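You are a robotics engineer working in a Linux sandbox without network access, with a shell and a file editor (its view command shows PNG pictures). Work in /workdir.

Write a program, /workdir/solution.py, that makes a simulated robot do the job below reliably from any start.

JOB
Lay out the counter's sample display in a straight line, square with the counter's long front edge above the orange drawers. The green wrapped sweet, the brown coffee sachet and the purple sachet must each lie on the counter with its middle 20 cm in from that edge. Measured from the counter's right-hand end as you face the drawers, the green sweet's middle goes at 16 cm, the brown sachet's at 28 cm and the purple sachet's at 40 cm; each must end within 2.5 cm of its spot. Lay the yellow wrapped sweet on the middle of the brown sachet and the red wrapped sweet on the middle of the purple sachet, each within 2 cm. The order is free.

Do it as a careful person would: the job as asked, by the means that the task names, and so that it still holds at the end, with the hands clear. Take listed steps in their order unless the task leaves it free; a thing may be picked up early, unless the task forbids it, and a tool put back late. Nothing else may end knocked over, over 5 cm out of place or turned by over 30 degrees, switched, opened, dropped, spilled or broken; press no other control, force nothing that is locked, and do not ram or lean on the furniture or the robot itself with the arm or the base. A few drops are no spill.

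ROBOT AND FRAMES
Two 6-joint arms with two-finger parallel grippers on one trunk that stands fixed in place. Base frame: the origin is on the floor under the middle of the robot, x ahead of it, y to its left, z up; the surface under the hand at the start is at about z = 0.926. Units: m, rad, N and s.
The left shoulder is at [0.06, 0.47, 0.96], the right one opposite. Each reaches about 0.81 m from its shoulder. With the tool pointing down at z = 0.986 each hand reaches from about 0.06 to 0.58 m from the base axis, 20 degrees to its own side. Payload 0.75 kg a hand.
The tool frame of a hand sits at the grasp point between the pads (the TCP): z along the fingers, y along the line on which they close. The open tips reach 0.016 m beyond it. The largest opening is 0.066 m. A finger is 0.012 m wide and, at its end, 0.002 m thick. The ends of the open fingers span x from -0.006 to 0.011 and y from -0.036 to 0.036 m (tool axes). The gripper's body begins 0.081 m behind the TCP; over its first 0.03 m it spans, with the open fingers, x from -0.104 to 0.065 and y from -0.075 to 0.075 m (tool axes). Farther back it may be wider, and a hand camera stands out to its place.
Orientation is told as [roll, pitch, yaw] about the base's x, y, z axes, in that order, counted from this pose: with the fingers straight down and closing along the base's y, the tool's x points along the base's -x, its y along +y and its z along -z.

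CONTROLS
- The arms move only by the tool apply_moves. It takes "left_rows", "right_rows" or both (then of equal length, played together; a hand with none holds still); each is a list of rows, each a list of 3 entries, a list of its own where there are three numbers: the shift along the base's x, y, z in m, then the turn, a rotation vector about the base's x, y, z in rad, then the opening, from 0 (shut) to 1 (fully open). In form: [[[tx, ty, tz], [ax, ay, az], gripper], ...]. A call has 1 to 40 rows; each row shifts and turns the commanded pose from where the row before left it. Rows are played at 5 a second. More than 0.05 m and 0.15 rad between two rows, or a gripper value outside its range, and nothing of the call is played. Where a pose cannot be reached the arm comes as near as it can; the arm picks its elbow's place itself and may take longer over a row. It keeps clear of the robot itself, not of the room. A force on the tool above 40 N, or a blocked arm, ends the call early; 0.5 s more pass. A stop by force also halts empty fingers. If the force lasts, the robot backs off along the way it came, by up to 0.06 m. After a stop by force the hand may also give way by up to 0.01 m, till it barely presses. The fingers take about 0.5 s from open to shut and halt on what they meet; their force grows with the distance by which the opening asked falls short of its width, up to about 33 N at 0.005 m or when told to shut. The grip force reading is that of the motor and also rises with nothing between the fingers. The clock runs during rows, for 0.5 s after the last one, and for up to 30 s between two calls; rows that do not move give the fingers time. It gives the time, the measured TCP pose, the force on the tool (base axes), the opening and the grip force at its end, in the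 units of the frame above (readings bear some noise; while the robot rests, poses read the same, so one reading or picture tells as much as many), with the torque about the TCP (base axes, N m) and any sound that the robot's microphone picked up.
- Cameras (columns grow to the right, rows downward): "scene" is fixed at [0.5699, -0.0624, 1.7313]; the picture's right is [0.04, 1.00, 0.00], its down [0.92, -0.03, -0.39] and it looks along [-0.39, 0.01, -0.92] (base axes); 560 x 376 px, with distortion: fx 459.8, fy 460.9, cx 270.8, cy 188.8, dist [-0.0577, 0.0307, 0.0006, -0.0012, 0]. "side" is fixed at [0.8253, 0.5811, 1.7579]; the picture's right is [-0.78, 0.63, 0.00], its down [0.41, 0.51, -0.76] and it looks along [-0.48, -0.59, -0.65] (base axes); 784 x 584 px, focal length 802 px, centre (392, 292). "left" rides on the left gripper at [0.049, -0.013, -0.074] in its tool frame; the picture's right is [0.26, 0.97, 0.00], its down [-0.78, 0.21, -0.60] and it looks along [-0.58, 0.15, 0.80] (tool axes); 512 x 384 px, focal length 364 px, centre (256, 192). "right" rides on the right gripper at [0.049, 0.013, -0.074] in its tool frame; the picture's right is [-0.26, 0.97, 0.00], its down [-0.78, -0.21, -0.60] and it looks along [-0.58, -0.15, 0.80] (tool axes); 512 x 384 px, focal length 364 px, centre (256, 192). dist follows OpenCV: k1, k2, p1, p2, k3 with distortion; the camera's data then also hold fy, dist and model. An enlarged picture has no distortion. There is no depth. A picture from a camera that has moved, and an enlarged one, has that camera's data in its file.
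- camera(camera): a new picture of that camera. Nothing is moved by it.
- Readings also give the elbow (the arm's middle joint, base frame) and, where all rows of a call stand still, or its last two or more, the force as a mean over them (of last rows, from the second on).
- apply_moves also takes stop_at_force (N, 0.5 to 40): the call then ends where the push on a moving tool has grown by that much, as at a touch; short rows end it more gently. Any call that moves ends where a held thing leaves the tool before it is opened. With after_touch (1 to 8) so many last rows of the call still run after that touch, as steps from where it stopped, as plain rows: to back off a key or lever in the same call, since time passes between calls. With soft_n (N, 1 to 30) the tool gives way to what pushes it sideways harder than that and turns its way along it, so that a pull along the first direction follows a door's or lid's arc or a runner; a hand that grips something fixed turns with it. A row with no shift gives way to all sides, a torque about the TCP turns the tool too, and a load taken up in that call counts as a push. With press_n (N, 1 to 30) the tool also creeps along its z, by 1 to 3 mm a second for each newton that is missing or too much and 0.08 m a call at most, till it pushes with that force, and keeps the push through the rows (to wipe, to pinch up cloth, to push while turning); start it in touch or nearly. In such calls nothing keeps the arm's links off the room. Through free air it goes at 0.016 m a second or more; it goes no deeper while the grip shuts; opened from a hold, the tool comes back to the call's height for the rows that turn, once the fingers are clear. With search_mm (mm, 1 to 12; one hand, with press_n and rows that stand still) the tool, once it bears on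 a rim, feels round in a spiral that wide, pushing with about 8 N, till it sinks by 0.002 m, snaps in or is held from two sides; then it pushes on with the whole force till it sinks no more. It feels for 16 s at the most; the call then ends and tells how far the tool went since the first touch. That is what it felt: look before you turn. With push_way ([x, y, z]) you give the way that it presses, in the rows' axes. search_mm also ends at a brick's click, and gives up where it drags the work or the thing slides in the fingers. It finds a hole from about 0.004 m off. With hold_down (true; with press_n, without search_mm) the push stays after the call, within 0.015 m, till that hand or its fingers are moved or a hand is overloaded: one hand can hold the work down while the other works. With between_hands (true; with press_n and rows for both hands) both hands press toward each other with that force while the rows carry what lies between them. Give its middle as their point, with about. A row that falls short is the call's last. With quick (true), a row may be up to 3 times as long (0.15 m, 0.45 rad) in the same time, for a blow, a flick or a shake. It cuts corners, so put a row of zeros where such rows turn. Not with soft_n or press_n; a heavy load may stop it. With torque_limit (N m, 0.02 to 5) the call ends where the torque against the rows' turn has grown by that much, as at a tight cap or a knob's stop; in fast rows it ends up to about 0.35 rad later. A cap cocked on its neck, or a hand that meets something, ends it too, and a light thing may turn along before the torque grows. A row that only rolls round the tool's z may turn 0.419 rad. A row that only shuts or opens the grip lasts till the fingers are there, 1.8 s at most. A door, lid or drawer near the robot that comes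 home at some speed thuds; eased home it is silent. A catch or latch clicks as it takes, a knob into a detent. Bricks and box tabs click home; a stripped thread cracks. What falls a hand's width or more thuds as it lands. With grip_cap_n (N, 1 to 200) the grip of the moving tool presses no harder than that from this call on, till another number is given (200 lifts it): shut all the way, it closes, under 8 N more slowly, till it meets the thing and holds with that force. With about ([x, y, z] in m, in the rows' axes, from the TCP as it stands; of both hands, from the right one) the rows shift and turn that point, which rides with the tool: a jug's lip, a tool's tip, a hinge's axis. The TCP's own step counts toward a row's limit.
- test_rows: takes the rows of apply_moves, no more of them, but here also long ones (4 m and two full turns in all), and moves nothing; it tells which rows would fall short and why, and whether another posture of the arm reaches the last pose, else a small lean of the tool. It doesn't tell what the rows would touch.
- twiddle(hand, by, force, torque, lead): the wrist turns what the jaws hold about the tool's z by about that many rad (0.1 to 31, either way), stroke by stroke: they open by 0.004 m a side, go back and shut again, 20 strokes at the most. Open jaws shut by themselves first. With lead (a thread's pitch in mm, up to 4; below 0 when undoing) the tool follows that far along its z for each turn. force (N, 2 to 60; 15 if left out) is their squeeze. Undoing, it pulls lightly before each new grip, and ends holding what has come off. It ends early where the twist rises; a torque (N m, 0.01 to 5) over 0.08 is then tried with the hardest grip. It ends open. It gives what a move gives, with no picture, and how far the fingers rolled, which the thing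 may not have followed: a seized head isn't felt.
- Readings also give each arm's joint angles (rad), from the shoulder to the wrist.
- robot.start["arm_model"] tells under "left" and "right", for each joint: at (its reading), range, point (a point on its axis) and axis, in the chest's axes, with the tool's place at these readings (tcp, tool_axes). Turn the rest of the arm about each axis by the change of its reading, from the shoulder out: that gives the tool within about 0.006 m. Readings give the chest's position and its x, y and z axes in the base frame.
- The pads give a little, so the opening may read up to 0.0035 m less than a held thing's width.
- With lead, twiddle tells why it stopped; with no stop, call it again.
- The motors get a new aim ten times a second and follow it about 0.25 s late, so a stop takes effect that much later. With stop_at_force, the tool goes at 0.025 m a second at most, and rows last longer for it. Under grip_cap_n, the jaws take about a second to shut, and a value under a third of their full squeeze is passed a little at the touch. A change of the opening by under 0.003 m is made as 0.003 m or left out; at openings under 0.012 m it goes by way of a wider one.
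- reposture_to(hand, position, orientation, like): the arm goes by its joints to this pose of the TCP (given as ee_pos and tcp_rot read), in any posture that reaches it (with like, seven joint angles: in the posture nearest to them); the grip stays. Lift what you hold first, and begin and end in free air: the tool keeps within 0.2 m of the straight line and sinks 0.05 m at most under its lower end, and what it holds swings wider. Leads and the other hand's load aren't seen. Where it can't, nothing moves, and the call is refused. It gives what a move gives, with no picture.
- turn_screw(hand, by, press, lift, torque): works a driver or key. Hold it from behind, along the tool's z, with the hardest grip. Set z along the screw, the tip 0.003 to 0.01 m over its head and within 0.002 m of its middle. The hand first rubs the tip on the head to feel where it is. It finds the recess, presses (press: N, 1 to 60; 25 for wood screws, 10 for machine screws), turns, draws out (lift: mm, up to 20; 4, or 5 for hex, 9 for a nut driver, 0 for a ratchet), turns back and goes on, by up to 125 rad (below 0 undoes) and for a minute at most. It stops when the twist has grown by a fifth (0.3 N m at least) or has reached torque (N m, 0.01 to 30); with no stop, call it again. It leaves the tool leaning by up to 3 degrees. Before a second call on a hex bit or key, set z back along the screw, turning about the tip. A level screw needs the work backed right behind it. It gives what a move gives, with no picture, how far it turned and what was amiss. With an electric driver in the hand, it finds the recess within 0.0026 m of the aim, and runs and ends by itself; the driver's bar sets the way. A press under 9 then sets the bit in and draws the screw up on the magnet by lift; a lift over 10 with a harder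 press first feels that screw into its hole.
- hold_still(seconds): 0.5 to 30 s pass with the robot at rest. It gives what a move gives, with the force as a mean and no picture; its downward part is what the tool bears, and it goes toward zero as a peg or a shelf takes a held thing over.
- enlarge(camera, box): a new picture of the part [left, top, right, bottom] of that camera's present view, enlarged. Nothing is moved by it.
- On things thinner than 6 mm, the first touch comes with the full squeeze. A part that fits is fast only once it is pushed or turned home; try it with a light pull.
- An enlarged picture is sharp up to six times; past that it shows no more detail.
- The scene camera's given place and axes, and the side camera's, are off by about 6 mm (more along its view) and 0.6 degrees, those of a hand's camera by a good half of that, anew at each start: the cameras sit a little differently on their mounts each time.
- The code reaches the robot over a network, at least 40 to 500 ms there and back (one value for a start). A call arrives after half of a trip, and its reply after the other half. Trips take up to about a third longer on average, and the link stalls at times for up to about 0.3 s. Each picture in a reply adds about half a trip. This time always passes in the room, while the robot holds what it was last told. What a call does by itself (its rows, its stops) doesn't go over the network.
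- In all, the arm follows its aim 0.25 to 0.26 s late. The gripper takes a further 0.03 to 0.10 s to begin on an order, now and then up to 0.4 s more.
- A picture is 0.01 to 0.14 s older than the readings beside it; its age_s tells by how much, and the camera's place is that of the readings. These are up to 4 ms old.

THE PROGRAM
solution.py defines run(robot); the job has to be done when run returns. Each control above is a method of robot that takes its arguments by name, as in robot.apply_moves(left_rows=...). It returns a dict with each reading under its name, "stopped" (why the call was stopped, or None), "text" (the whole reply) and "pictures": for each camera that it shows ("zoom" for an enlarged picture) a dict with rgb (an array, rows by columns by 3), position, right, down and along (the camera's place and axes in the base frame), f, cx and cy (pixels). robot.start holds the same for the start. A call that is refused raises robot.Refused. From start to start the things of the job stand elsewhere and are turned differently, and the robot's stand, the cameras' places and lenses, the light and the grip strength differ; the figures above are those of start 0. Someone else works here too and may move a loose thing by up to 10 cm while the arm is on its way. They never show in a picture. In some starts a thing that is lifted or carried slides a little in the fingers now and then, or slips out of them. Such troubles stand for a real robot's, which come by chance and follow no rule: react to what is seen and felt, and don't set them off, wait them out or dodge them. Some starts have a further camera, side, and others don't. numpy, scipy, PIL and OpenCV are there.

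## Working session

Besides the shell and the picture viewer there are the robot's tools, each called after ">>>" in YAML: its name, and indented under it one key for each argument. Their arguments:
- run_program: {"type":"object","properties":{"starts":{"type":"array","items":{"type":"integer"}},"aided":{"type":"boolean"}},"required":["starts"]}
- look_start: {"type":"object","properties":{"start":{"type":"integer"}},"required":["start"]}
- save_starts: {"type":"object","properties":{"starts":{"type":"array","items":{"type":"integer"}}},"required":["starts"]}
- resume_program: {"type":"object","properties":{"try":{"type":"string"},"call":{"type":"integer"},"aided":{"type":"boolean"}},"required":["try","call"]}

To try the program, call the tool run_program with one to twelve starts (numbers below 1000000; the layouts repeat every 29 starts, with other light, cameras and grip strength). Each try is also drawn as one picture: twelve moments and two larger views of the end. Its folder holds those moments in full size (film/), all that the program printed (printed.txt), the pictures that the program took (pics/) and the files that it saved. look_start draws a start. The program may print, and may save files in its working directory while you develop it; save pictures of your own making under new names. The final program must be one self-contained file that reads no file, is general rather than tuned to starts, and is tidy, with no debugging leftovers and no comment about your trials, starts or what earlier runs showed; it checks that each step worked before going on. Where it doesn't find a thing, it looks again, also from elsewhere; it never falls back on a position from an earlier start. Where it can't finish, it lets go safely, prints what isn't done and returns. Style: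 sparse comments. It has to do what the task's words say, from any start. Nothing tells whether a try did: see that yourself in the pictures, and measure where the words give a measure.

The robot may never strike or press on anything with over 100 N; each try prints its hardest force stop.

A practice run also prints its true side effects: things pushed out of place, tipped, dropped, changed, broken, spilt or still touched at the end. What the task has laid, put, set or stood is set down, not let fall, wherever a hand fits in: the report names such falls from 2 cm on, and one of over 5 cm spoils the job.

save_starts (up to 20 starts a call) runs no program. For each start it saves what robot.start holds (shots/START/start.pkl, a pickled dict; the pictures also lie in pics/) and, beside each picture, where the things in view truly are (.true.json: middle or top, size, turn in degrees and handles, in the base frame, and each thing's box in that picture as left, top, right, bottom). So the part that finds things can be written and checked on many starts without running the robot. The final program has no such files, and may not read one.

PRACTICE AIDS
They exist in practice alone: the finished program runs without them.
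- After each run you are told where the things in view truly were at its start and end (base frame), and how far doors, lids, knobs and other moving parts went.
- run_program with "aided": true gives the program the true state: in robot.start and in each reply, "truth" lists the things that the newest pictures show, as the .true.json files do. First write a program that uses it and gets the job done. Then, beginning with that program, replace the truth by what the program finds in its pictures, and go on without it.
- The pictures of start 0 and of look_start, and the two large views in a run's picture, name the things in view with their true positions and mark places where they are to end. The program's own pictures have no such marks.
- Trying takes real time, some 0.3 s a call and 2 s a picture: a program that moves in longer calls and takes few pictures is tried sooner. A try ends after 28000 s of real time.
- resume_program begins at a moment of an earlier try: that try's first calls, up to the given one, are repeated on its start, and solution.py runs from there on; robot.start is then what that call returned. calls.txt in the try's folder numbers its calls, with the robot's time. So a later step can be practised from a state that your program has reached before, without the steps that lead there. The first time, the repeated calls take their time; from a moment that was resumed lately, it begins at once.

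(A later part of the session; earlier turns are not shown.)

>>> run_program:
  starts: [302,303,304,305,306,307,308,309,310]

```text
start 302: the program ran to its end; ended at 270 s after 149 calls; force stops 0; side effects: none; picture: runs/027_start302/film.png
truly, at the start (base frame, m): coffee sachet middle [0.349, 0.0, 0.93], turned -90.0 degrees; ube powder sachet middle [0.393, 0.122, 0.93], turned -90.0 degrees; wrapped polvoron middle [0.361, -0.178, 0.932], turned -90.0 degrees; wrapped polvoron middle [0.279, -0.166, 0.932], turned -90.0 degrees; wrapped polvoron middle [0.469, -0.301, 0.932], turned -90.0 degrees; calamansi middle [0.577, -0.116, 0.943], turned -137.0 degrees; calamansi middle [0.583, -0.075, 0.943], turned 57.0 degrees; calamansi middle [0.576, -0.015, 0.943], turned -75.0 degrees; calamansi middle [0.594, 0.017, 0.943], turned 105.0 degrees; calamansi middle [0.631, -0.109, 0.943], turned -4.0 degrees; calamansi middle [0.616, -0.079, 0.943], turned -139.0 degrees; calamansi middle [0.606, 0.048, 0.943], turned 157.0 degrees; mango middle [0.67, -0.26, 0.952], turned -10.0 degrees; calamansi middle [0.598, -0.041, 0.943], turned -124.0 degrees; calamansi middle [0.613, -0.011, 0.943], turned -169.0 degrees; calamansi middle [0.664, -0.124, 0.943], turned 139.0 degrees
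truly, at the end (base frame, m): coffee sachet middle [0.425, -0.074, 0.93], turned -90.0 degrees; ube powder sachet middle [0.428, 0.043, 0.93], turned -90.0 degrees; wrapped polvoron middle [0.431, -0.193, 0.932], turned 180.0 degrees; wrapped polvoron middle [0.421, -0.075, 0.941], turned 89.0 degrees; wrapped polvoron middle [0.428, 0.046, 0.941], turned -90.0 degrees
Looking again: the green sweet is not where it was
The display is laid out.

start 303: the program ran to its end; ended at 307 s after 193 calls; force stops 0; side effects: none; picture: runs/027_start303/film.png
truly, at the start (base frame, m): coffee sachet middle [0.476, 0.107, 0.93], turned -90.0 degrees; ube powder sachet middle [0.374, 0.278, 0.93], turned -90.0 degrees; wrapped polvoron middle [0.417, -0.172, 0.932], turned -90.0 degrees; wrapped polvoron middle [0.322, -0.07, 0.932], turned -90.0 degrees; wrapped polvoron middle [0.374, -0.185, 0.932], turned -90.0 degrees; calamansi middle [0.627, -0.116, 0.943], turned -137.0 degrees; calamansi middle [0.633, -0.075, 0.943], turned 57.0 degrees; calamansi middle [0.626, -0.015, 0.943], turned -75.0 degrees; calamansi middle [0.648, -0.041, 0.943], turned -124.0 degrees; calamansi middle [0.666, -0.079, 0.943], turned -139.0 degrees; calamansi middle [0.681, -0.109, 0.943], turned -4.0 degrees; calamansi middle [0.644, 0.017, 0.943], turned 105.0 degrees; calamansi middle [0.663, -0.011, 0.943], turned -169.0 degrees; calamansi middle [0.681, -0.049, 0.943], turned -59.0 degrees; calamansi middle [0.656, 0.048, 0.943], turned 157.0 degrees; plastic basket middle [0.69, -0.03, 0.96], turned -90.0 degrees
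truly, at the end (base frame, m): coffee sachet middle [0.48, -0.07, 0.93], turned -89.0 degrees; ube powder sachet middle [0.476, 0.053, 0.93], turned -90.0 degrees; wrapped polvoron middle [0.48, -0.188, 0.932], turned 0.0 degrees; wrapped polvoron middle [0.478, -0.071, 0.941], turned -179.0 degrees; wrapped polvoron middle [0.477, 0.054, 0.941], turned -91.0 degrees; halo-halo glass middle [0.63, 0.65, 0.992], turned -90.0 degrees
The display is laid out.

start 304: the program ran to its end; ended at 353 s after 224 calls; force stops 0; side effects: none; picture: runs/027_start304/film.png
truly, at the start (base frame, m): coffee sachet middle [0.284, 0.118, 0.93], turned -90.0 degrees; ube powder sachet middle [0.433, 0.241, 0.93], turned -90.0 degrees; wrapped polvoron middle [0.303, -0.141, 0.932], turned -90.0 degrees; wrapped polvoron middle [0.261, -0.051, 0.932], turned -90.0 degrees; wrapped polvoron middle [0.326, -0.253, 0.932], turned -90.0 degrees; calamansi middle [0.576, -0.015, 0.943], turned -75.0 degrees; calamansi middle [0.577, -0.116, 0.943], turned -137.0 degrees; calamansi middle [0.594, 0.017, 0.943], turned 105.0 degrees; calamansi middle [0.583, -0.075, 0.943], turned 57.0 degrees; calamansi middle [0.606, 0.048, 0.943], turned 157.0 degrees; calamansi middle [0.598, -0.041, 0.943], turned -124.0 degrees; calamansi middle [0.613, -0.012, 0.943], turned -169.0 degrees; calamansi middle [0.633, 0.071, 0.943], turned 60.0 degrees; calamansi middle [0.631, 0.018, 0.943], turned -125.0 degrees; calamansi middle [0.616, -0.079, 0.943], turned -139.0 degrees; calamansi middle [0.631, -0.049, 0.943], turned -59.0 degrees
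truly, at the end (base frame, m): coffee sachet middle [0.43, -0.067, 0.93], turned -89.0 degrees; ube powder sachet middle [0.429, 0.054, 0.93], turned -91.0 degrees; wrapped polvoron middle [0.426, -0.187, 0.932], turned 0.0 degrees; wrapped polvoron middle [0.431, -0.067, 0.941], turned -179.0 degrees; wrapped polvoron middle [0.427, 0.057, 0.941], turned 90.0 degrees; halo-halo glass middle [0.58, 0.65, 0.992], turned -90.0 degrees; ice cube middle [0.61, 0.496, 0.953], turned -90.0 degrees; ice bowl middle [0.61, 0.48, 0.955], turned -90.0 degrees; ice cube middle [0.61, 0.464, 0.953], turned -90.0 degrees; halo-halo glass middle [0.61, 0.75, 0.992], turned -90.0 degrees
truly, parts that move: linen drawer slides from 0 (shut) to 370 (open) mm: 0 at the start, 0 to 0 on the way, 0 at the end
Looking again: the green sweet is not where it was
Looking again: stopped in row 5 (right hand): the held thing left the tool; the commanded pose is now the measured one
The display is laid out.

start 305: the program ran to its end; ended at 266 s after 170 calls; force stops 0; side effects: none; picture: runs/027_start305/film.png
truly, at the start (base frame, m): coffee sachet middle [0.352, 0.028, 0.93], turned -90.0 degrees; ube powder sachet middle [0.409, 0.233, 0.93], turned -90.0 degrees; wrapped polvoron middle [0.331, -0.172, 0.932], turned -90.0 degrees; wrapped polvoron middle [0.356, -0.049, 0.932], turned -90.0 degrees; wrapped polvoron middle [0.261, -0.197, 0.932], turned -90.0 degrees; calamansi middle [0.577, -0.116, 0.943], turned -137.0 degrees; calamansi middle [0.583, -0.075, 0.943], turned 57.0 degrees; calamansi middle [0.576, -0.015, 0.943], turned -75.0 degrees; calamansi middle [0.594, 0.017, 0.943], turned 105.0 degrees; calamansi middle [0.598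, -0.041, 0.943], turned -124.0 degrees; calamansi middle [0.606, 0.048, 0.943], turned 157.0 degrees; calamansi middle [0.616, -0.079, 0.943], turned -139.0 degrees; calamansi middle [0.631, -0.109, 0.943], turned -4.0 degrees; calamansi middle [0.613, -0.011, 0.943], turned -169.0 degrees; calamansi middle [0.631, -0.049, 0.943], turned -59.0 degrees; calamansi middle [0.633, 0.071, 0.943], turned 60.0 degrees
truly, at the end (base frame, m): coffee sachet middle [0.428, -0.073, 0.93], turned -90.0 degrees; ube powder sachet middle [0.422, 0.043, 0.93], turned -90.0 degrees; wrapped polvoron middle [0.428, -0.193, 0.932], turned 0.0 degrees; wrapped polvoron middle [0.43, -0.074, 0.941], turned 91.0 degrees; wrapped polvoron middle [0.422, 0.044, 0.941], turned 90.0 degrees
The display is laid out.

start 306: the program ran to its end; ended at 348 s after 197 calls; force stops 0; side effects: none; picture: runs/027_start306/film.png
truly, at the start (base frame, m): coffee sachet middle [0.373, 0.066, 0.93], turned -90.0 degrees; ube powder sachet middle [0.396, 0.234, 0.93], turned -90.0 degrees; wrapped polvoron middle [0.296, -0.086, 0.932], turned -90.0 degrees; wrapped polvoron middle [0.364, -0.12, 0.932], turned -90.0 degrees; wrapped polvoron middle [0.285, -0.255, 0.932], turned -90.0 degrees; calamansi middle [0.577, -0.116, 0.943], turned -137.0 degrees; calamansi middle [0.583, -0.075, 0.943], turned 57.0 degrees; calamansi middle [0.576, -0.015, 0.943], turned -75.0 degrees; calamansi middle [0.598, -0.041, 0.943], turned -124.0 degrees; calamansi middle [0.594, 0.017, 0.943], turned 105.0 degrees; calamansi middle [0.616, -0.079, 0.943], turned -139.0 degrees; calamansi middle [0.606, 0.048, 0.943], turned 157.0 degrees; calamansi middle [0.631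, -0.109, 0.943], turned -4.0 degrees; calamansi middle [0.613, -0.012, 0.943], turned -169.0 degrees; calamansi middle [0.631, -0.049, 0.943], turned -59.0 degrees; calamansi middle [0.633, 0.071, 0.943], turned 60.0 degrees
truly, at the end (base frame, m): coffee sachet middle [0.427, -0.075, 0.93], turned -90.0 degrees; ube powder sachet middle [0.427, 0.047, 0.93], turned -90.0 degrees; wrapped polvoron middle [0.427, -0.19, 0.932], turned -2.0 degrees; wrapped polvoron middle [0.427, -0.073, 0.941], turned 90.0 degrees; wrapped polvoron middle [0.425, 0.045, 0.941], turned -90.0 degrees; halo-halo glass middle [0.58, 0.65, 0.992], turned -90.0 degrees; ice cube middle [0.61, 0.496, 0.953], turned -90.0 degrees; ice bowl middle [0.61, 0.48, 0.955], turned -90.0 degrees; ice cube middle [0.61, 0.464, 0.953], turned -90.0 degrees
The display is laid out.

start 307: the program ran to its end; ended at 314 s after 203 calls; force stops 0; side effects: none; picture: runs/027_start307/film.png
truly, at the start (base frame, m): coffee sachet middle [0.404, 0.107, 0.93], turned -90.0 degrees; ube powder sachet middle [0.323, 0.182, 0.93], turned -90.0 degrees; wrapped polvoron middle [0.304, 0.051, 0.932], turned -90.0 degrees; wrapped polvoron middle [0.27, -0.116, 0.932], turned -90.0 degrees; wrapped polvoron middle [0.353, -0.207, 0.932], turned -90.0 degrees; calamansi middle [0.577, -0.116, 0.943], turned -137.0 degrees; calamansi middle [0.583, -0.075, 0.943], turned 57.0 degrees; calamansi middle [0.576, -0.015, 0.943], turned -75.0 degrees; calamansi middle [0.594, 0.017, 0.943], turned 105.0 degrees; calamansi middle [0.606, 0.048, 0.943], turned 157.0 degrees; calamansi middle [0.598, -0.041, 0.943], turned -124.0 degrees; calamansi middle [0.616, -0.079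, 0.943], turned -139.0 degrees; calamansi middle [0.613, -0.011, 0.943], turned -169.0 degrees; calamansi middle [0.633, 0.071, 0.943], turned 60.0 degrees; juice dish middle [0.59, 0.27, 0.937], turned -90.0 degrees; calamansi middle [0.631, -0.109, 0.943], turned -4.0 degrees
truly, at the end (base frame, m): coffee sachet middle [0.432, -0.069, 0.93], turned -90.0 degrees; ube powder sachet middle [0.43, 0.06, 0.93], turned -90.0 degrees; wrapped polvoron middle [0.429, -0.19, 0.932], turned 180.0 degrees; wrapped polvoron middle [0.433, -0.068, 0.941], turned 90.0 degrees; wrapped polvoron middle [0.433, 0.059, 0.941], turned 0.0 degrees; ice cube middle [0.61, 0.497, 0.953], turned -90.0 degrees; ice bowl middle [0.61, 0.48, 0.955], turned -90.0 degrees; ice cube middle [0.61, 0.464, 0.953], turned -90.0 degrees
Looking again: the purple sachet is not where it was
The display is laid out.

start 308: the program ran to its end; ended at 378 s after 234 calls; force stops 0; side effects: none; picture: runs/027_start308/film.png
truly, at the start (base frame, m): coffee sachet middle [0.352, 0.114, 0.93], turned -90.0 degrees; ube powder sachet middle [0.467, 0.3, 0.93], turned -90.0 degrees; wrapped polvoron middle [0.405, -0.133, 0.932], turned -90.0 degrees; wrapped polvoron middle [0.311, -0.145, 0.932], turned -90.0 degrees; wrapped polvoron middle [0.487, -0.241, 0.932], turned -90.0 degrees; calamansi middle [0.627, -0.066, 0.943], turned -137.0 degrees; calamansi middle [0.633, -0.025, 0.943], turned 57.0 degrees; calamansi middle [0.626, 0.035, 0.943], turned -75.0 degrees; calamansi middle [0.645, 0.067, 0.943], turned 105.0 degrees; calamansi middle [0.648, 0.009, 0.943], turned -124.0 degrees; calamansi middle [0.656, 0.098, 0.943], turned 157.0 degrees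; calamansi middle [0.666, -0.029, 0.943], turned -139.0 degrees; calamansi middle [0.663, 0.038, 0.943], turned -169.0 degrees; calamansi middle [0.681, -0.059, 0.943], turned -4.0 degrees; calamansi middle [0.681, 0.001, 0.943], turned -59.0 degrees; calamansi middle [0.681, 0.068, 0.943], turned -125.0 degrees
truly, at the end (base frame, m): coffee sachet middle [0.481, -0.022, 0.93], turned -89.0 degrees; ube powder sachet middle [0.481, 0.099, 0.93], turned -90.0 degrees; wrapped polvoron middle [0.477, -0.143, 0.932], turned -180.0 degrees; wrapped polvoron middle [0.479, -0.021, 0.941], turned 0.0 degrees; wrapped polvoron middle [0.481, 0.1, 0.941], turned 90.0 degrees
Looking again: the brown sachet is not where it was
The display is laid out.

start 309: the program ran to its end; ended at 306 s after 186 calls; force stops 0; side effects: none; picture: runs/027_start309/film.png
truly, at the start (base frame, m): coffee sachet middle [0.417, 0.098, 0.93], turned -90.0 degrees; ube powder sachet middle [0.276, 0.192, 0.93], turned -90.0 degrees; wrapped polvoron middle [0.338, -0.039, 0.932], turned -90.0 degrees; wrapped polvoron middle [0.278, -0.173, 0.932], turned -90.0 degrees; wrapped polvoron middle [0.394, -0.249, 0.932], turned -90.0 degrees; calamansi middle [0.577, -0.066, 0.943], turned -137.0 degrees; calamansi middle [0.576, 0.035, 0.943], turned -75.0 degrees; calamansi middle [0.595, 0.067, 0.943], turned 105.0 degrees; calamansi middle [0.583, -0.025, 0.943], turned 57.0 degrees; calamansi middle [0.598, 0.009, 0.943], turned -124.0 degrees; calamansi middle [0.606, 0.098, 0.943], turned 157.0 degrees; calamansi middle [0.613, 0.038, 0.943], turned -169.0 degrees; calamansi middle [0.616, -0.029, 0.943], turned -139.0 degrees; calamansi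 middle [0.631, -0.059, 0.943], turned -4.0 degrees; calamansi middle [0.631, 0.068, 0.943], turned -125.0 degrees; calamansi middle [0.633, 0.121, 0.943], turned 60.0 degrees
truly, at the end (base frame, m): coffee sachet middle [0.429, -0.024, 0.93], turned -91.0 degrees; ube powder sachet middle [0.428, 0.098, 0.93], turned -90.0 degrees; wrapped polvoron middle [0.428, -0.141, 0.932], turned 0.0 degrees; wrapped polvoron middle [0.431, -0.024, 0.941], turned 89.0 degrees; wrapped polvoron middle [0.428, 0.1, 0.941], turned 90.0 degrees
Looking again: the brown sachet is not where it was
Looking again: the green sweet is not where it was
The display is laid out.

start 310: the program ran to its end; ended at 319 s after 203 calls; force stops 0; side effects: none; picture: runs/027_start310/film.png
truly, at the start (base frame, m): coffee sachet middle [0.357, 0.153, 0.93], turned -90.0 degrees; ube powder sachet middle [0.354, 0.307, 0.93], turned -90.0 degrees; wrapped polvoron middle [0.308, -0.024, 0.932], turned -90.0 degrees; wrapped polvoron middle [0.351, -0.051, 0.932], turned -90.0 degrees; wrapped polvoron middle [0.492, -0.26, 0.932], turned -90.0 degrees; calamansi middle [0.627, -0.066, 0.943], turned -137.0 degrees; calamansi middle [0.626, 0.035, 0.943], turned -75.0 degrees; calamansi middle [0.633, -0.025, 0.943], turned 57.0 degrees; calamansi middle [0.645, 0.067, 0.943], turned 105.0 degrees; calamansi middle [0.656, 0.098, 0.943], turned 157.0 degrees; calamansi middle [0.648, 0.009, 0.943], turned -124.0 degrees; calamansi middle [0.666, -0.029, 0.943], turned -139.0 degrees; calamansi middle [0.663, 0.038, 0.943], turned -169.0 degrees; calamansi middle [0.681, -0.059, 0.943], turned -4.0 degrees
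truly, at the end (base frame, m): coffee sachet middle [0.479, -0.02, 0.93], turned -89.0 degrees; ube powder sachet middle [0.478, 0.099, 0.93], turned -90.0 degrees; wrapped polvoron middle [0.48, -0.139, 0.932], turned 180.0 degrees; wrapped polvoron middle [0.479, -0.019, 0.941], turned -89.0 degrees; wrapped polvoron middle [0.477, 0.098, 0.941], turned 180.0 degrees
Looking again: the brown sachet is not where it was
The display is laid out.
```

>>> run_program:
  starts: [311,312,313,314,315,316,317,318]

```text
start 311: the program ran to its end; ended at 244 s after 150 calls; force stops 0; side effects: none; picture: runs/028_start311/film.png
truly, at the start (base frame, m): coffee sachet middle [0.439, 0.018, 0.93], turned -90.0 degrees; halo-halo counter top [0.63, 0.65, 0.926], turned -90.0 degrees; ube powder sachet middle [0.326, 0.161, 0.93], turned -90.0 degrees; wrapped polvoron middle [0.307, -0.126, 0.932], turned -90.0 degrees; wrapped polvoron middle [0.345, -0.087, 0.932], turned -90.0 degrees; wrapped polvoron middle [0.303, -0.331, 0.932], turned -90.0 degrees; halo-halo glass middle [0.63, 0.6, 0.992], turned -90.0 degrees; halo-halo glass middle [0.66, 0.7, 0.992], turned -90.0 degrees; calamansi middle [0.627, -0.166, 0.943], turned -137.0 degrees; calamansi middle [0.633, -0.125, 0.943], turned 57.0 degrees; sago tub middle [0.65, 0.87, 0.963], turned -90.0 degrees; ice cube middle [0.66, 0.446, 0.953], turned -90.0 degrees; calamansi middle [0.626, -0.065, 0.943], turned -75.0 degrees; ice bowl middle [0.66, 0.43, 0.955], turned -90.0 degrees; calamansi middle [0.648, -0.091, 0.943], turned -124.0 degrees; ice cube middle [0.66, 0.414, 0.953], turned -90.0 degrees
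truly, at the end (base frame, m): coffee sachet middle [0.479, -0.122, 0.93], turned -90.0 degrees; halo-halo counter top [0.63, 0.65, 0.926], turned -90.0 degrees; ube powder sachet middle [0.481, 0.0, 0.93], turned -90.0 degrees; wrapped polvoron middle [0.476, -0.242, 0.932], turned 0.0 degrees; wrapped polvoron middle [0.478, -0.123, 0.941], turned 1.0 degrees; wrapped polvoron middle [0.48, 0.002, 0.941], turned -92.0 degrees; halo-halo glass middle [0.63, 0.6, 0.992], turned -90.0 degrees
Looking again: the brown sachet is not where it was
The display is laid out.

start 312: the program ran to its end; ended at 309 s after 204 calls; force stops 0; side effects: none; picture: runs/028_start312/film.png
truly, at the start (base frame, m): coffee sachet middle [0.459, 0.13, 0.93], turned -90.0 degrees; ube powder sachet middle [0.43, 0.201, 0.93], turned -90.0 degrees; wrapped polvoron middle [0.315, -0.097, 0.932], turned -90.0 degrees; wrapped polvoron middle [0.36, -0.223, 0.932], turned -90.0 degrees; wrapped polvoron middle [0.496, -0.227, 0.932], turned -90.0 degrees; calamansi middle [0.626, 0.035, 0.943], turned -75.0 degrees; calamansi middle [0.644, 0.067, 0.943], turned 105.0 degrees; calamansi middle [0.627, -0.066, 0.943], turned -137.0 degrees; calamansi middle [0.633, -0.025, 0.943], turned 57.0 degrees; calamansi middle [0.656, 0.098, 0.943], turned 157.0 degrees; calamansi middle [0.648, 0.009, 0.943], turned -124.0 degrees; calamansi middle [0.663, 0.039, 0.943], turned -169.0 degrees; calamansi middle [0.681, 0.068, 0.943], turned -125.0 degrees; calamansi middle [0.683, 0.121, 0.943], turned 60.0 degrees; calamansi middle [0.666, -0.029, 0.943], turned -139.0 degrees
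truly, at the end (base frame, m): coffee sachet middle [0.476, -0.022, 0.93], turned -90.0 degrees; ube powder sachet middle [0.479, 0.102, 0.93], turned -90.0 degrees; wrapped polvoron middle [0.477, -0.142, 0.932], turned -180.0 degrees; wrapped polvoron middle [0.476, -0.022, 0.941], turned -90.0 degrees; wrapped polvoron middle [0.477, 0.103, 0.941], turned 90.0 degrees
Looking again: the green sweet is not where it was
The display is laid out.

start 313: the program ran to its end; ended at 266 s after 177 calls; force stops 0; side effects: none; picture: runs/028_start313/film.png
truly, at the start (base frame, m): coffee sachet middle [0.426, -0.013, 0.93], turned -90.0 degrees; halo-halo counter top [0.58, 0.65, 0.926], turned -90.0 degrees; ube powder sachet middle [0.363, 0.139, 0.93], turned -90.0 degrees; wrapped polvoron middle [0.365, -0.166, 0.932], turned -90.0 degrees; wrapped polvoron middle [0.324, -0.179, 0.932], turned -90.0 degrees; wrapped polvoron middle [0.362, -0.285, 0.932], turned -90.0 degrees; halo-halo glass middle [0.58, 0.6, 0.992], turned -90.0 degrees; ice cube middle [0.61, 0.446, 0.953], turned -90.0 degrees; ice bowl middle [0.61, 0.43, 0.955], turned -90.0 degrees; ice cube middle [0.61, 0.414, 0.953], turned -90.0 degrees; calamansi middle [0.577, -0.166, 0.943], turned -137.0 degrees; calamansi middle [0.583, -0.125, 0.943], turned 57.0 degrees; calamansi middle [0.616, -0.129, 0.943], turned -139.0 degrees; calamansi middle [0.631, -0.159, 0.943], turned -4.0 degrees; calamansi middle [0.576, -0.065, 0.943], turned -75.0 degrees; calamansi middle [0.598, -0.091, 0.943], turned -124.0 degrees
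truly, at the end (base frame, m): coffee sachet middle [0.432, -0.124, 0.93], turned -90.0 degrees; ube powder sachet middle [0.43, 0.0, 0.93], turned -90.0 degrees; wrapped polvoron middle [0.431, -0.241, 0.932], turned 0.0 degrees; wrapped polvoron middle [0.433, -0.126, 0.941], turned -92.0 degrees; wrapped polvoron middle [0.431, 0.001, 0.941], turned -90.0 degrees; ice cube middle [0.61, 0.446, 0.953], turned -90.0 degrees; ice bowl middle [0.61, 0.43, 0.955], turned -90.0 degrees; ice cube middle [0.61, 0.414, 0.953], turned -90.0 degrees
Looking again: the brown sachet is not where it was
The display is laid out.

start 314: the program ran to its end; ended at 289 s after 192 calls; force stops 0; side effects: none; picture: runs/028_start314/film.png
truly, at the start (base frame, m): coffee sachet middle [0.314, 0.067, 0.93], turned -90.0 degrees; ube powder sachet middle [0.45, 0.217, 0.93], turned -90.0 degrees; wrapped polvoron middle [0.389, -0.093, 0.932], turned -90.0 degrees; wrapped polvoron middle [0.438, -0.23, 0.932], turned -90.0 degrees; wrapped polvoron middle [0.308, -0.243, 0.932], turned -90.0 degrees; calamansi middle [0.627, -0.066, 0.943], turned -137.0 degrees; calamansi middle [0.633, -0.025, 0.943], turned 57.0 degrees; calamansi middle [0.626, 0.035, 0.943], turned -75.0 degrees; mango middle [0.72, -0.21, 0.952], turned -10.0 degrees; calamansi middle [0.681, -0.059, 0.943], turned -4.0 degrees; calamansi middle [0.644, 0.067, 0.943], turned 105.0 degrees; calamansi middle [0.666, -0.029, 0.943], turned -139.0 degrees; calamansi middle [0.656, 0.098, 0.943], turned 157.0 degrees; calamansi middle [0.648, 0.009, 0.943], turned -124.0 degrees; calamansi middle [0.663, 0.039, 0.943], turned -169.0 degrees; calamansi middle [0.681, 0.001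, 0.943], turned -59.0 degrees
truly, at the end (base frame, m): coffee sachet middle [0.481, -0.021, 0.93], turned -90.0 degrees; ube powder sachet middle [0.477, 0.098, 0.93], turned -90.0 degrees; wrapped polvoron middle [0.478, -0.141, 0.932], turned 180.0 degrees; wrapped polvoron middle [0.479, -0.019, 0.941], turned -90.0 degrees; wrapped polvoron middle [0.479, 0.098, 0.941], turned 180.0 degrees; ice cube middle [0.66, 0.514, 0.953], turned -90.0 degrees; ice bowl middle [0.66, 0.53, 0.955], turned -90.0 degrees
The display is laid out.

start 315: the program ran to its end; ended at 315 s after 167 calls; force stops 0; side effects: none; picture: runs/028_start315/film.png
truly, at the start (base frame, m): coffee sachet middle [0.344, 0.079, 0.93], turned -90.0 degrees; ube powder sachet middle [0.316, 0.239, 0.93], turned -90.0 degrees; wrapped polvoron middle [0.273, -0.079, 0.932], turned -90.0 degrees; wrapped polvoron middle [0.259, -0.202, 0.932], turned -90.0 degrees; wrapped polvoron middle [0.429, -0.279, 0.932], turned -90.0 degrees; calamansi middle [0.577, -0.116, 0.943], turned -137.0 degrees; calamansi middle [0.576, -0.015, 0.943], turned -75.0 degrees; calamansi middle [0.594, 0.017, 0.943], turned 105.0 degrees; calamansi middle [0.583, -0.075, 0.943], turned 57.0 degrees; calamansi middle [0.606, 0.048, 0.943], turned 157.0 degrees; calamansi middle [0.598, -0.041, 0.943], turned -124.0 degrees; calamansi middle [0.613, -0.012, 0.943], turned -169.0 degrees; calamansi middle [0.616, -0.079, 0.943], turned -139.0 degrees; calamansi middle [0.633, 0.071, 0.943], turned 60.0 degrees; calamansi middle [0.631, -0.109, 0.943], turned -4.0 degrees; calamansi middle [0.631, 0.018, 0.943], turned -125.0 degrees
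truly, at the end (base frame, m): coffee sachet middle [0.427, -0.072, 0.93], turned -90.0 degrees; ube powder sachet middle [0.426, 0.049, 0.93], turned -90.0 degrees; wrapped polvoron middle [0.429, -0.193, 0.932], turned -1.0 degrees; wrapped polvoron middle [0.427, -0.071, 0.941], turned 90.0 degrees; wrapped polvoron middle [0.428, 0.051, 0.941], turned -87.0 degrees; halo-halo glass middle [0.58, 0.65, 0.992], turned -90.0 degrees; ice cube middle [0.61, 0.496, 0.953], turned -90.0 degrees; ice bowl middle [0.61, 0.48, 0.955], turned -90.0 degrees; ice cube middle [0.61, 0.464, 0.953], turned -90.0 degrees
The display is laid out.

start 316: the program ran to its end; ended at 355 s after 192 calls; force stops 0; side effects: none; picture: runs/028_start316/film.png
truly, at the start (base frame, m): coffee sachet middle [0.273, 0.167, 0.93], turned -90.0 degrees; halo-halo counter top [0.58, 0.75, 0.926], turned -90.0 degrees; ube powder sachet middle [0.442, 0.252, 0.93], turned -90.0 degrees; wrapped polvoron middle [0.279, -0.143, 0.932], turned -90.0 degrees; wrapped polvoron middle [0.319, -0.094, 0.932], turned -90.0 degrees; wrapped polvoron middle [0.337, -0.238, 0.932], turned -90.0 degrees; calamansi middle [0.576, 0.035, 0.943], turned -75.0 degrees; calamansi middle [0.577, -0.066, 0.943], turned -137.0 degrees; calamansi middle [0.595, 0.067, 0.943], turned 105.0 degrees; calamansi middle [0.606, 0.098, 0.943], turned 157.0 degrees; calamansi middle [0.583, -0.025, 0.943], turned 57.0 degrees; calamansi middle [0.598, 0.009, 0.943], turned -124.0 degrees; calamansi middle [0.613, 0.038, 0.943], turned -169.0 degrees; calamansi middle [0.631, 0.068, 0.943], turned -125.0 degrees; calamansi middle [0.633, 0.121, 0.943], turned 60.0 degrees; calamansi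 middle [0.616, -0.029, 0.943], turned -139.0 degrees
truly, at the end (base frame, m): coffee sachet middle [0.429, -0.024, 0.93], turned -91.0 degrees; halo-halo counter top [0.58, 0.75, 0.926], turned -90.0 degrees; ube powder sachet middle [0.432, 0.1, 0.93], turned -90.0 degrees; wrapped polvoron middle [0.432, -0.142, 0.932], turned -1.0 degrees; wrapped polvoron middle [0.427, -0.024, 0.941], turned -91.0 degrees; wrapped polvoron middle [0.433, 0.102, 0.941], turned -179.0 degrees; halo-halo glass middle [0.58, 0.7, 0.992], turned -90.0 degrees; ice cube middle [0.61, 0.546, 0.953], turned -90.0 degrees; ice cube middle [0.61, 0.514, 0.953], turned -90.0 degrees; ice bowl middle [0.61, 0.53, 0.955], turned -90.0 degrees
The display is laid out.

start 317: the program ran to its end; ended at 377 s after 209 calls; force stops 0; side effects: none; picture: runs/028_start317/film.png
truly, at the start (base frame, m): coffee sachet middle [0.398, 0.106, 0.93], turned -90.0 degrees; ube powder sachet middle [0.368, 0.209, 0.93], turned -90.0 degrees; wrapped polvoron middle [0.302, -0.096, 0.932], turned -90.0 degrees; wrapped polvoron middle [0.361, -0.146, 0.932], turned -90.0 degrees; wrapped polvoron middle [0.424, -0.277, 0.932], turned -90.0 degrees; calamansi middle [0.577, -0.116, 0.943], turned -137.0 degrees; calamansi middle [0.583, -0.075, 0.943], turned 57.0 degrees; calamansi middle [0.576, -0.015, 0.943], turned -75.0 degrees; calamansi middle [0.594, 0.017, 0.943], turned 105.0 degrees; calamansi middle [0.598, -0.041, 0.943], turned -124.0 degrees; calamansi middle [0.616, -0.079, 0.943], turned -139.0 degrees; calamansi middle [0.606, 0.048, 0.943], turned 157.0 degrees; calamansi middle [0.631, -0.109, 0.943], turned -4.0 degrees; calamansi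 middle [0.613, -0.011, 0.943], turned -169.0 degrees; calamansi middle [0.631, -0.049, 0.943], turned -59.0 degrees; calamansi middle [0.633, 0.071, 0.943], turned 60.0 degrees
truly, at the end (base frame, m): coffee sachet middle [0.434, -0.065, 0.93], turned -90.0 degrees; ube powder sachet middle [0.433, 0.057, 0.93], turned -90.0 degrees; wrapped polvoron middle [0.433, -0.188, 0.932], turned 0.0 degrees; wrapped polvoron middle [0.435, -0.066, 0.941], turned 90.0 degrees; wrapped polvoron middle [0.435, 0.057, 0.941], turned 90.0 degrees
truly, parts that move: linen drawer slides from 0 (shut) to 370 (open) mm: 0 at the start, 0 to 0 on the way, 0 at the end
Looking again: the green sweet is not where it was
The display is laid out.

start 318: the program ran to its end; ended at 310 s after 172 calls; force stops 0; side effects: none; picture: runs/028_start318/film.png
truly, at the start (base frame, m): coffee sachet middle [0.273, 0.035, 0.93], turned -90.0 degrees; ube powder sachet middle [0.407, 0.215, 0.93], turned -90.0 degrees; wrapped polvoron middle [0.266, -0.14, 0.932], turned -90.0 degrees; wrapped polvoron middle [0.317, -0.195, 0.932], turned -90.0 degrees; wrapped polvoron middle [0.375, -0.304, 0.932], turned -90.0 degrees; calamansi middle [0.576, -0.015, 0.943], turned -75.0 degrees; calamansi middle [0.577, -0.116, 0.943], turned -137.0 degrees; calamansi middle [0.594, 0.017, 0.943], turned 105.0 degrees; calamansi middle [0.583, -0.075, 0.943], turned 57.0 degrees; calamansi middle [0.598, -0.041, 0.943], turned -124.0 degrees; calamansi middle [0.606, 0.048, 0.943], turned 157.0 degrees; calamansi middle [0.613, -0.012, 0.943], turned -169.0 degrees; calamansi middle [0.631, 0.018, 0.943], turned -125.0 degrees; calamansi middle [0.631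, -0.109, 0.943], turned -4.0 degrees; calamansi middle [0.616, -0.079, 0.943], turned -139.0 degrees; mango middle [0.67, -0.26, 0.952], turned -10.0 degrees
truly, at the end (base frame, m): coffee sachet middle [0.433, -0.074, 0.93], turned -90.0 degrees; ube powder sachet middle [0.431, 0.047, 0.93], turned -89.0 degrees; wrapped polvoron middle [0.429, -0.191, 0.932], turned 0.0 degrees; wrapped polvoron middle [0.427, -0.076, 0.941], turned 0.0 degrees; wrapped polvoron middle [0.429, 0.047, 0.941], turned 90.0 degrees; halo-halo glass middle [0.58, 0.65, 0.992], turned -90.0 degrees; ice cube middle [0.61, 0.496, 0.953], turned -90.0 degrees; ice bowl middle [0.61, 0.48, 0.955], turned -90.0 degrees; ice cube middle [0.61, 0.464, 0.953], turned -90.0 degrees
truly, parts that move: linen drawer slides from 0 (shut) to 370 (open) mm: 0 at the start, 0 to 0 on the way, 0 at the end
The display is laid out.
```

View /workdir/runs/027_start304/film.png

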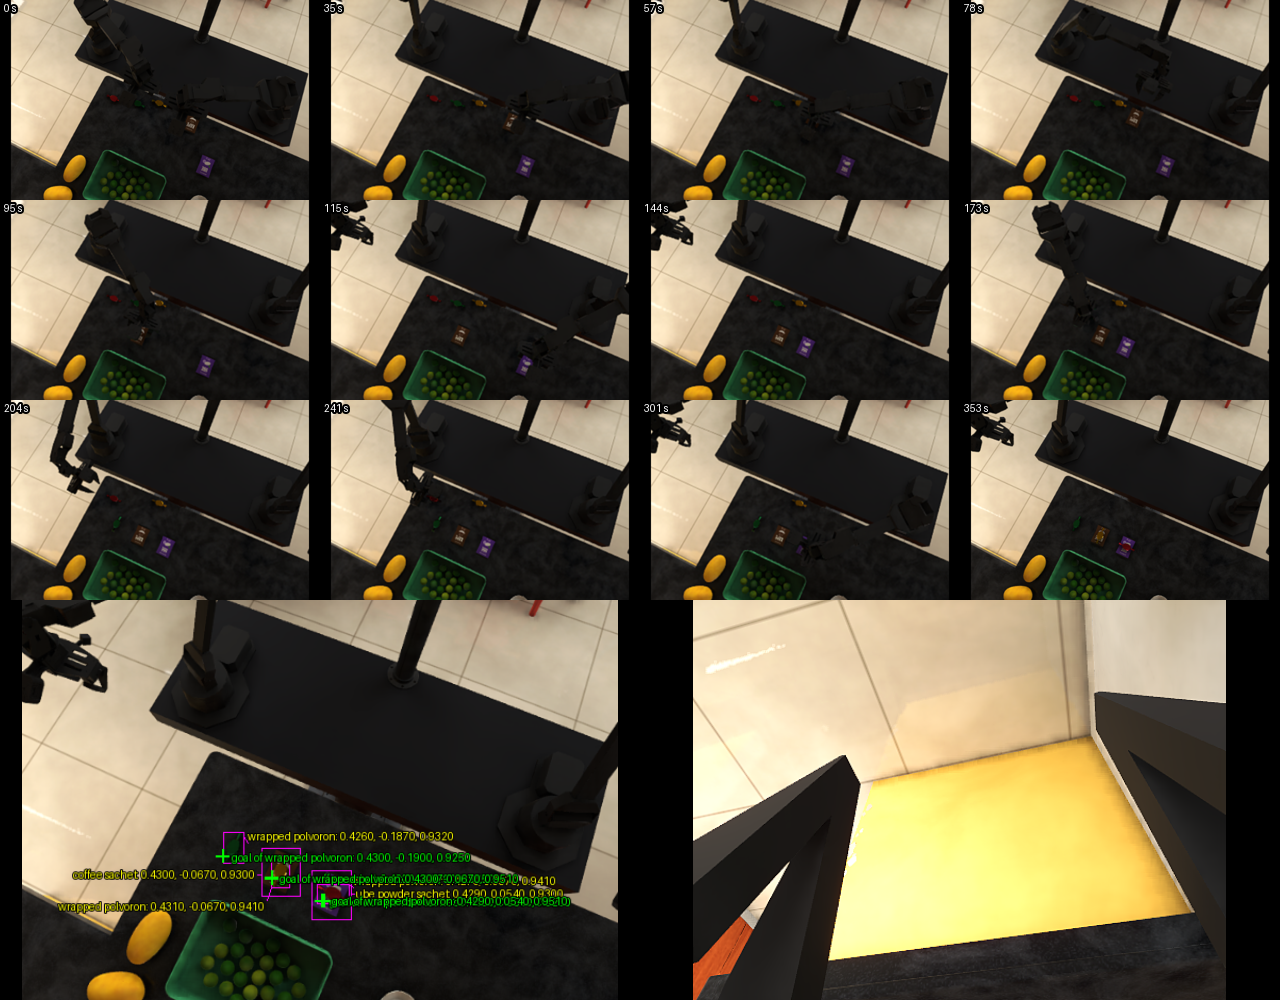

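```bash
cd /workdir; for r in 026 027 028; do for d in runs/${r}_start*; do grep -H "Looking again\|Not done\|Stopped" $d/printed.txt; done; done | cut -c1-170; echo; echo "tries with 'not where it was':"; grep -l "not where it was" runs/02[678]_start*/printed.txt | wc -l; echo "laid out:"; grep -l "laid out" runs/02[678]_start*/printed.txt | wc -l; cmp main.py solution.py && echo unchanged; grep -n "open(\|truth\|imwrite\|pickle\|np.load\|np.save" solution.py; python -m py_compile solution.py && echo compiles
```

```text
runs/026_start290/printed.txt:Looking again: the brown sachet is not where it was
runs/026_start291/printed.txt:Looking again: the purple sachet is not where it was
runs/026_start292/printed.txt:Looking again: the purple sachet is not where it was
runs/026_start295/printed.txt:Looking again: the right arm reaches less far than planned
runs/026_start298/printed.txt:Looking again: the yellow sweet is not where it was
runs/026_start300/printed.txt:Looking again: the fingers do not get down beside the brown sachet
runs/027_start302/printed.txt:Looking again: the green sweet is not where it was
runs/027_start304/printed.txt:Looking again: the green sweet is not where it was
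runs/027_start304/printed.txt:Looking again: stopped in row 5 (right hand): the held thing left the tool; the commanded pose is now the measured one
runs/027_start307/printed.txt:Looking again: the purple sachet is not where it was
runs/027_start308/printed.txt:Looking again: the brown sachet is not where it was
runs/027_start309/printed.txt:Looking again: the brown sachet is not where it was
runs/027_start309/printed.txt:Looking again: the green sweet is not where it was
runs/027_start310/printed.txt:Looking again: the brown sachet is not where it was
runs/028_start311/printed.txt:Looking again: the brown sachet is not where it was
runs/028_start312/printed.txt:Looking again: the green sweet is not where it was
runs/028_start313/printed.txt:Looking again: the brown sachet is not where it was
runs/028_start317/printed.txt:Looking again: the green sweet is not where it was

tries with 'not where it was':
14
laid out:
29
unchanged
compiles
```

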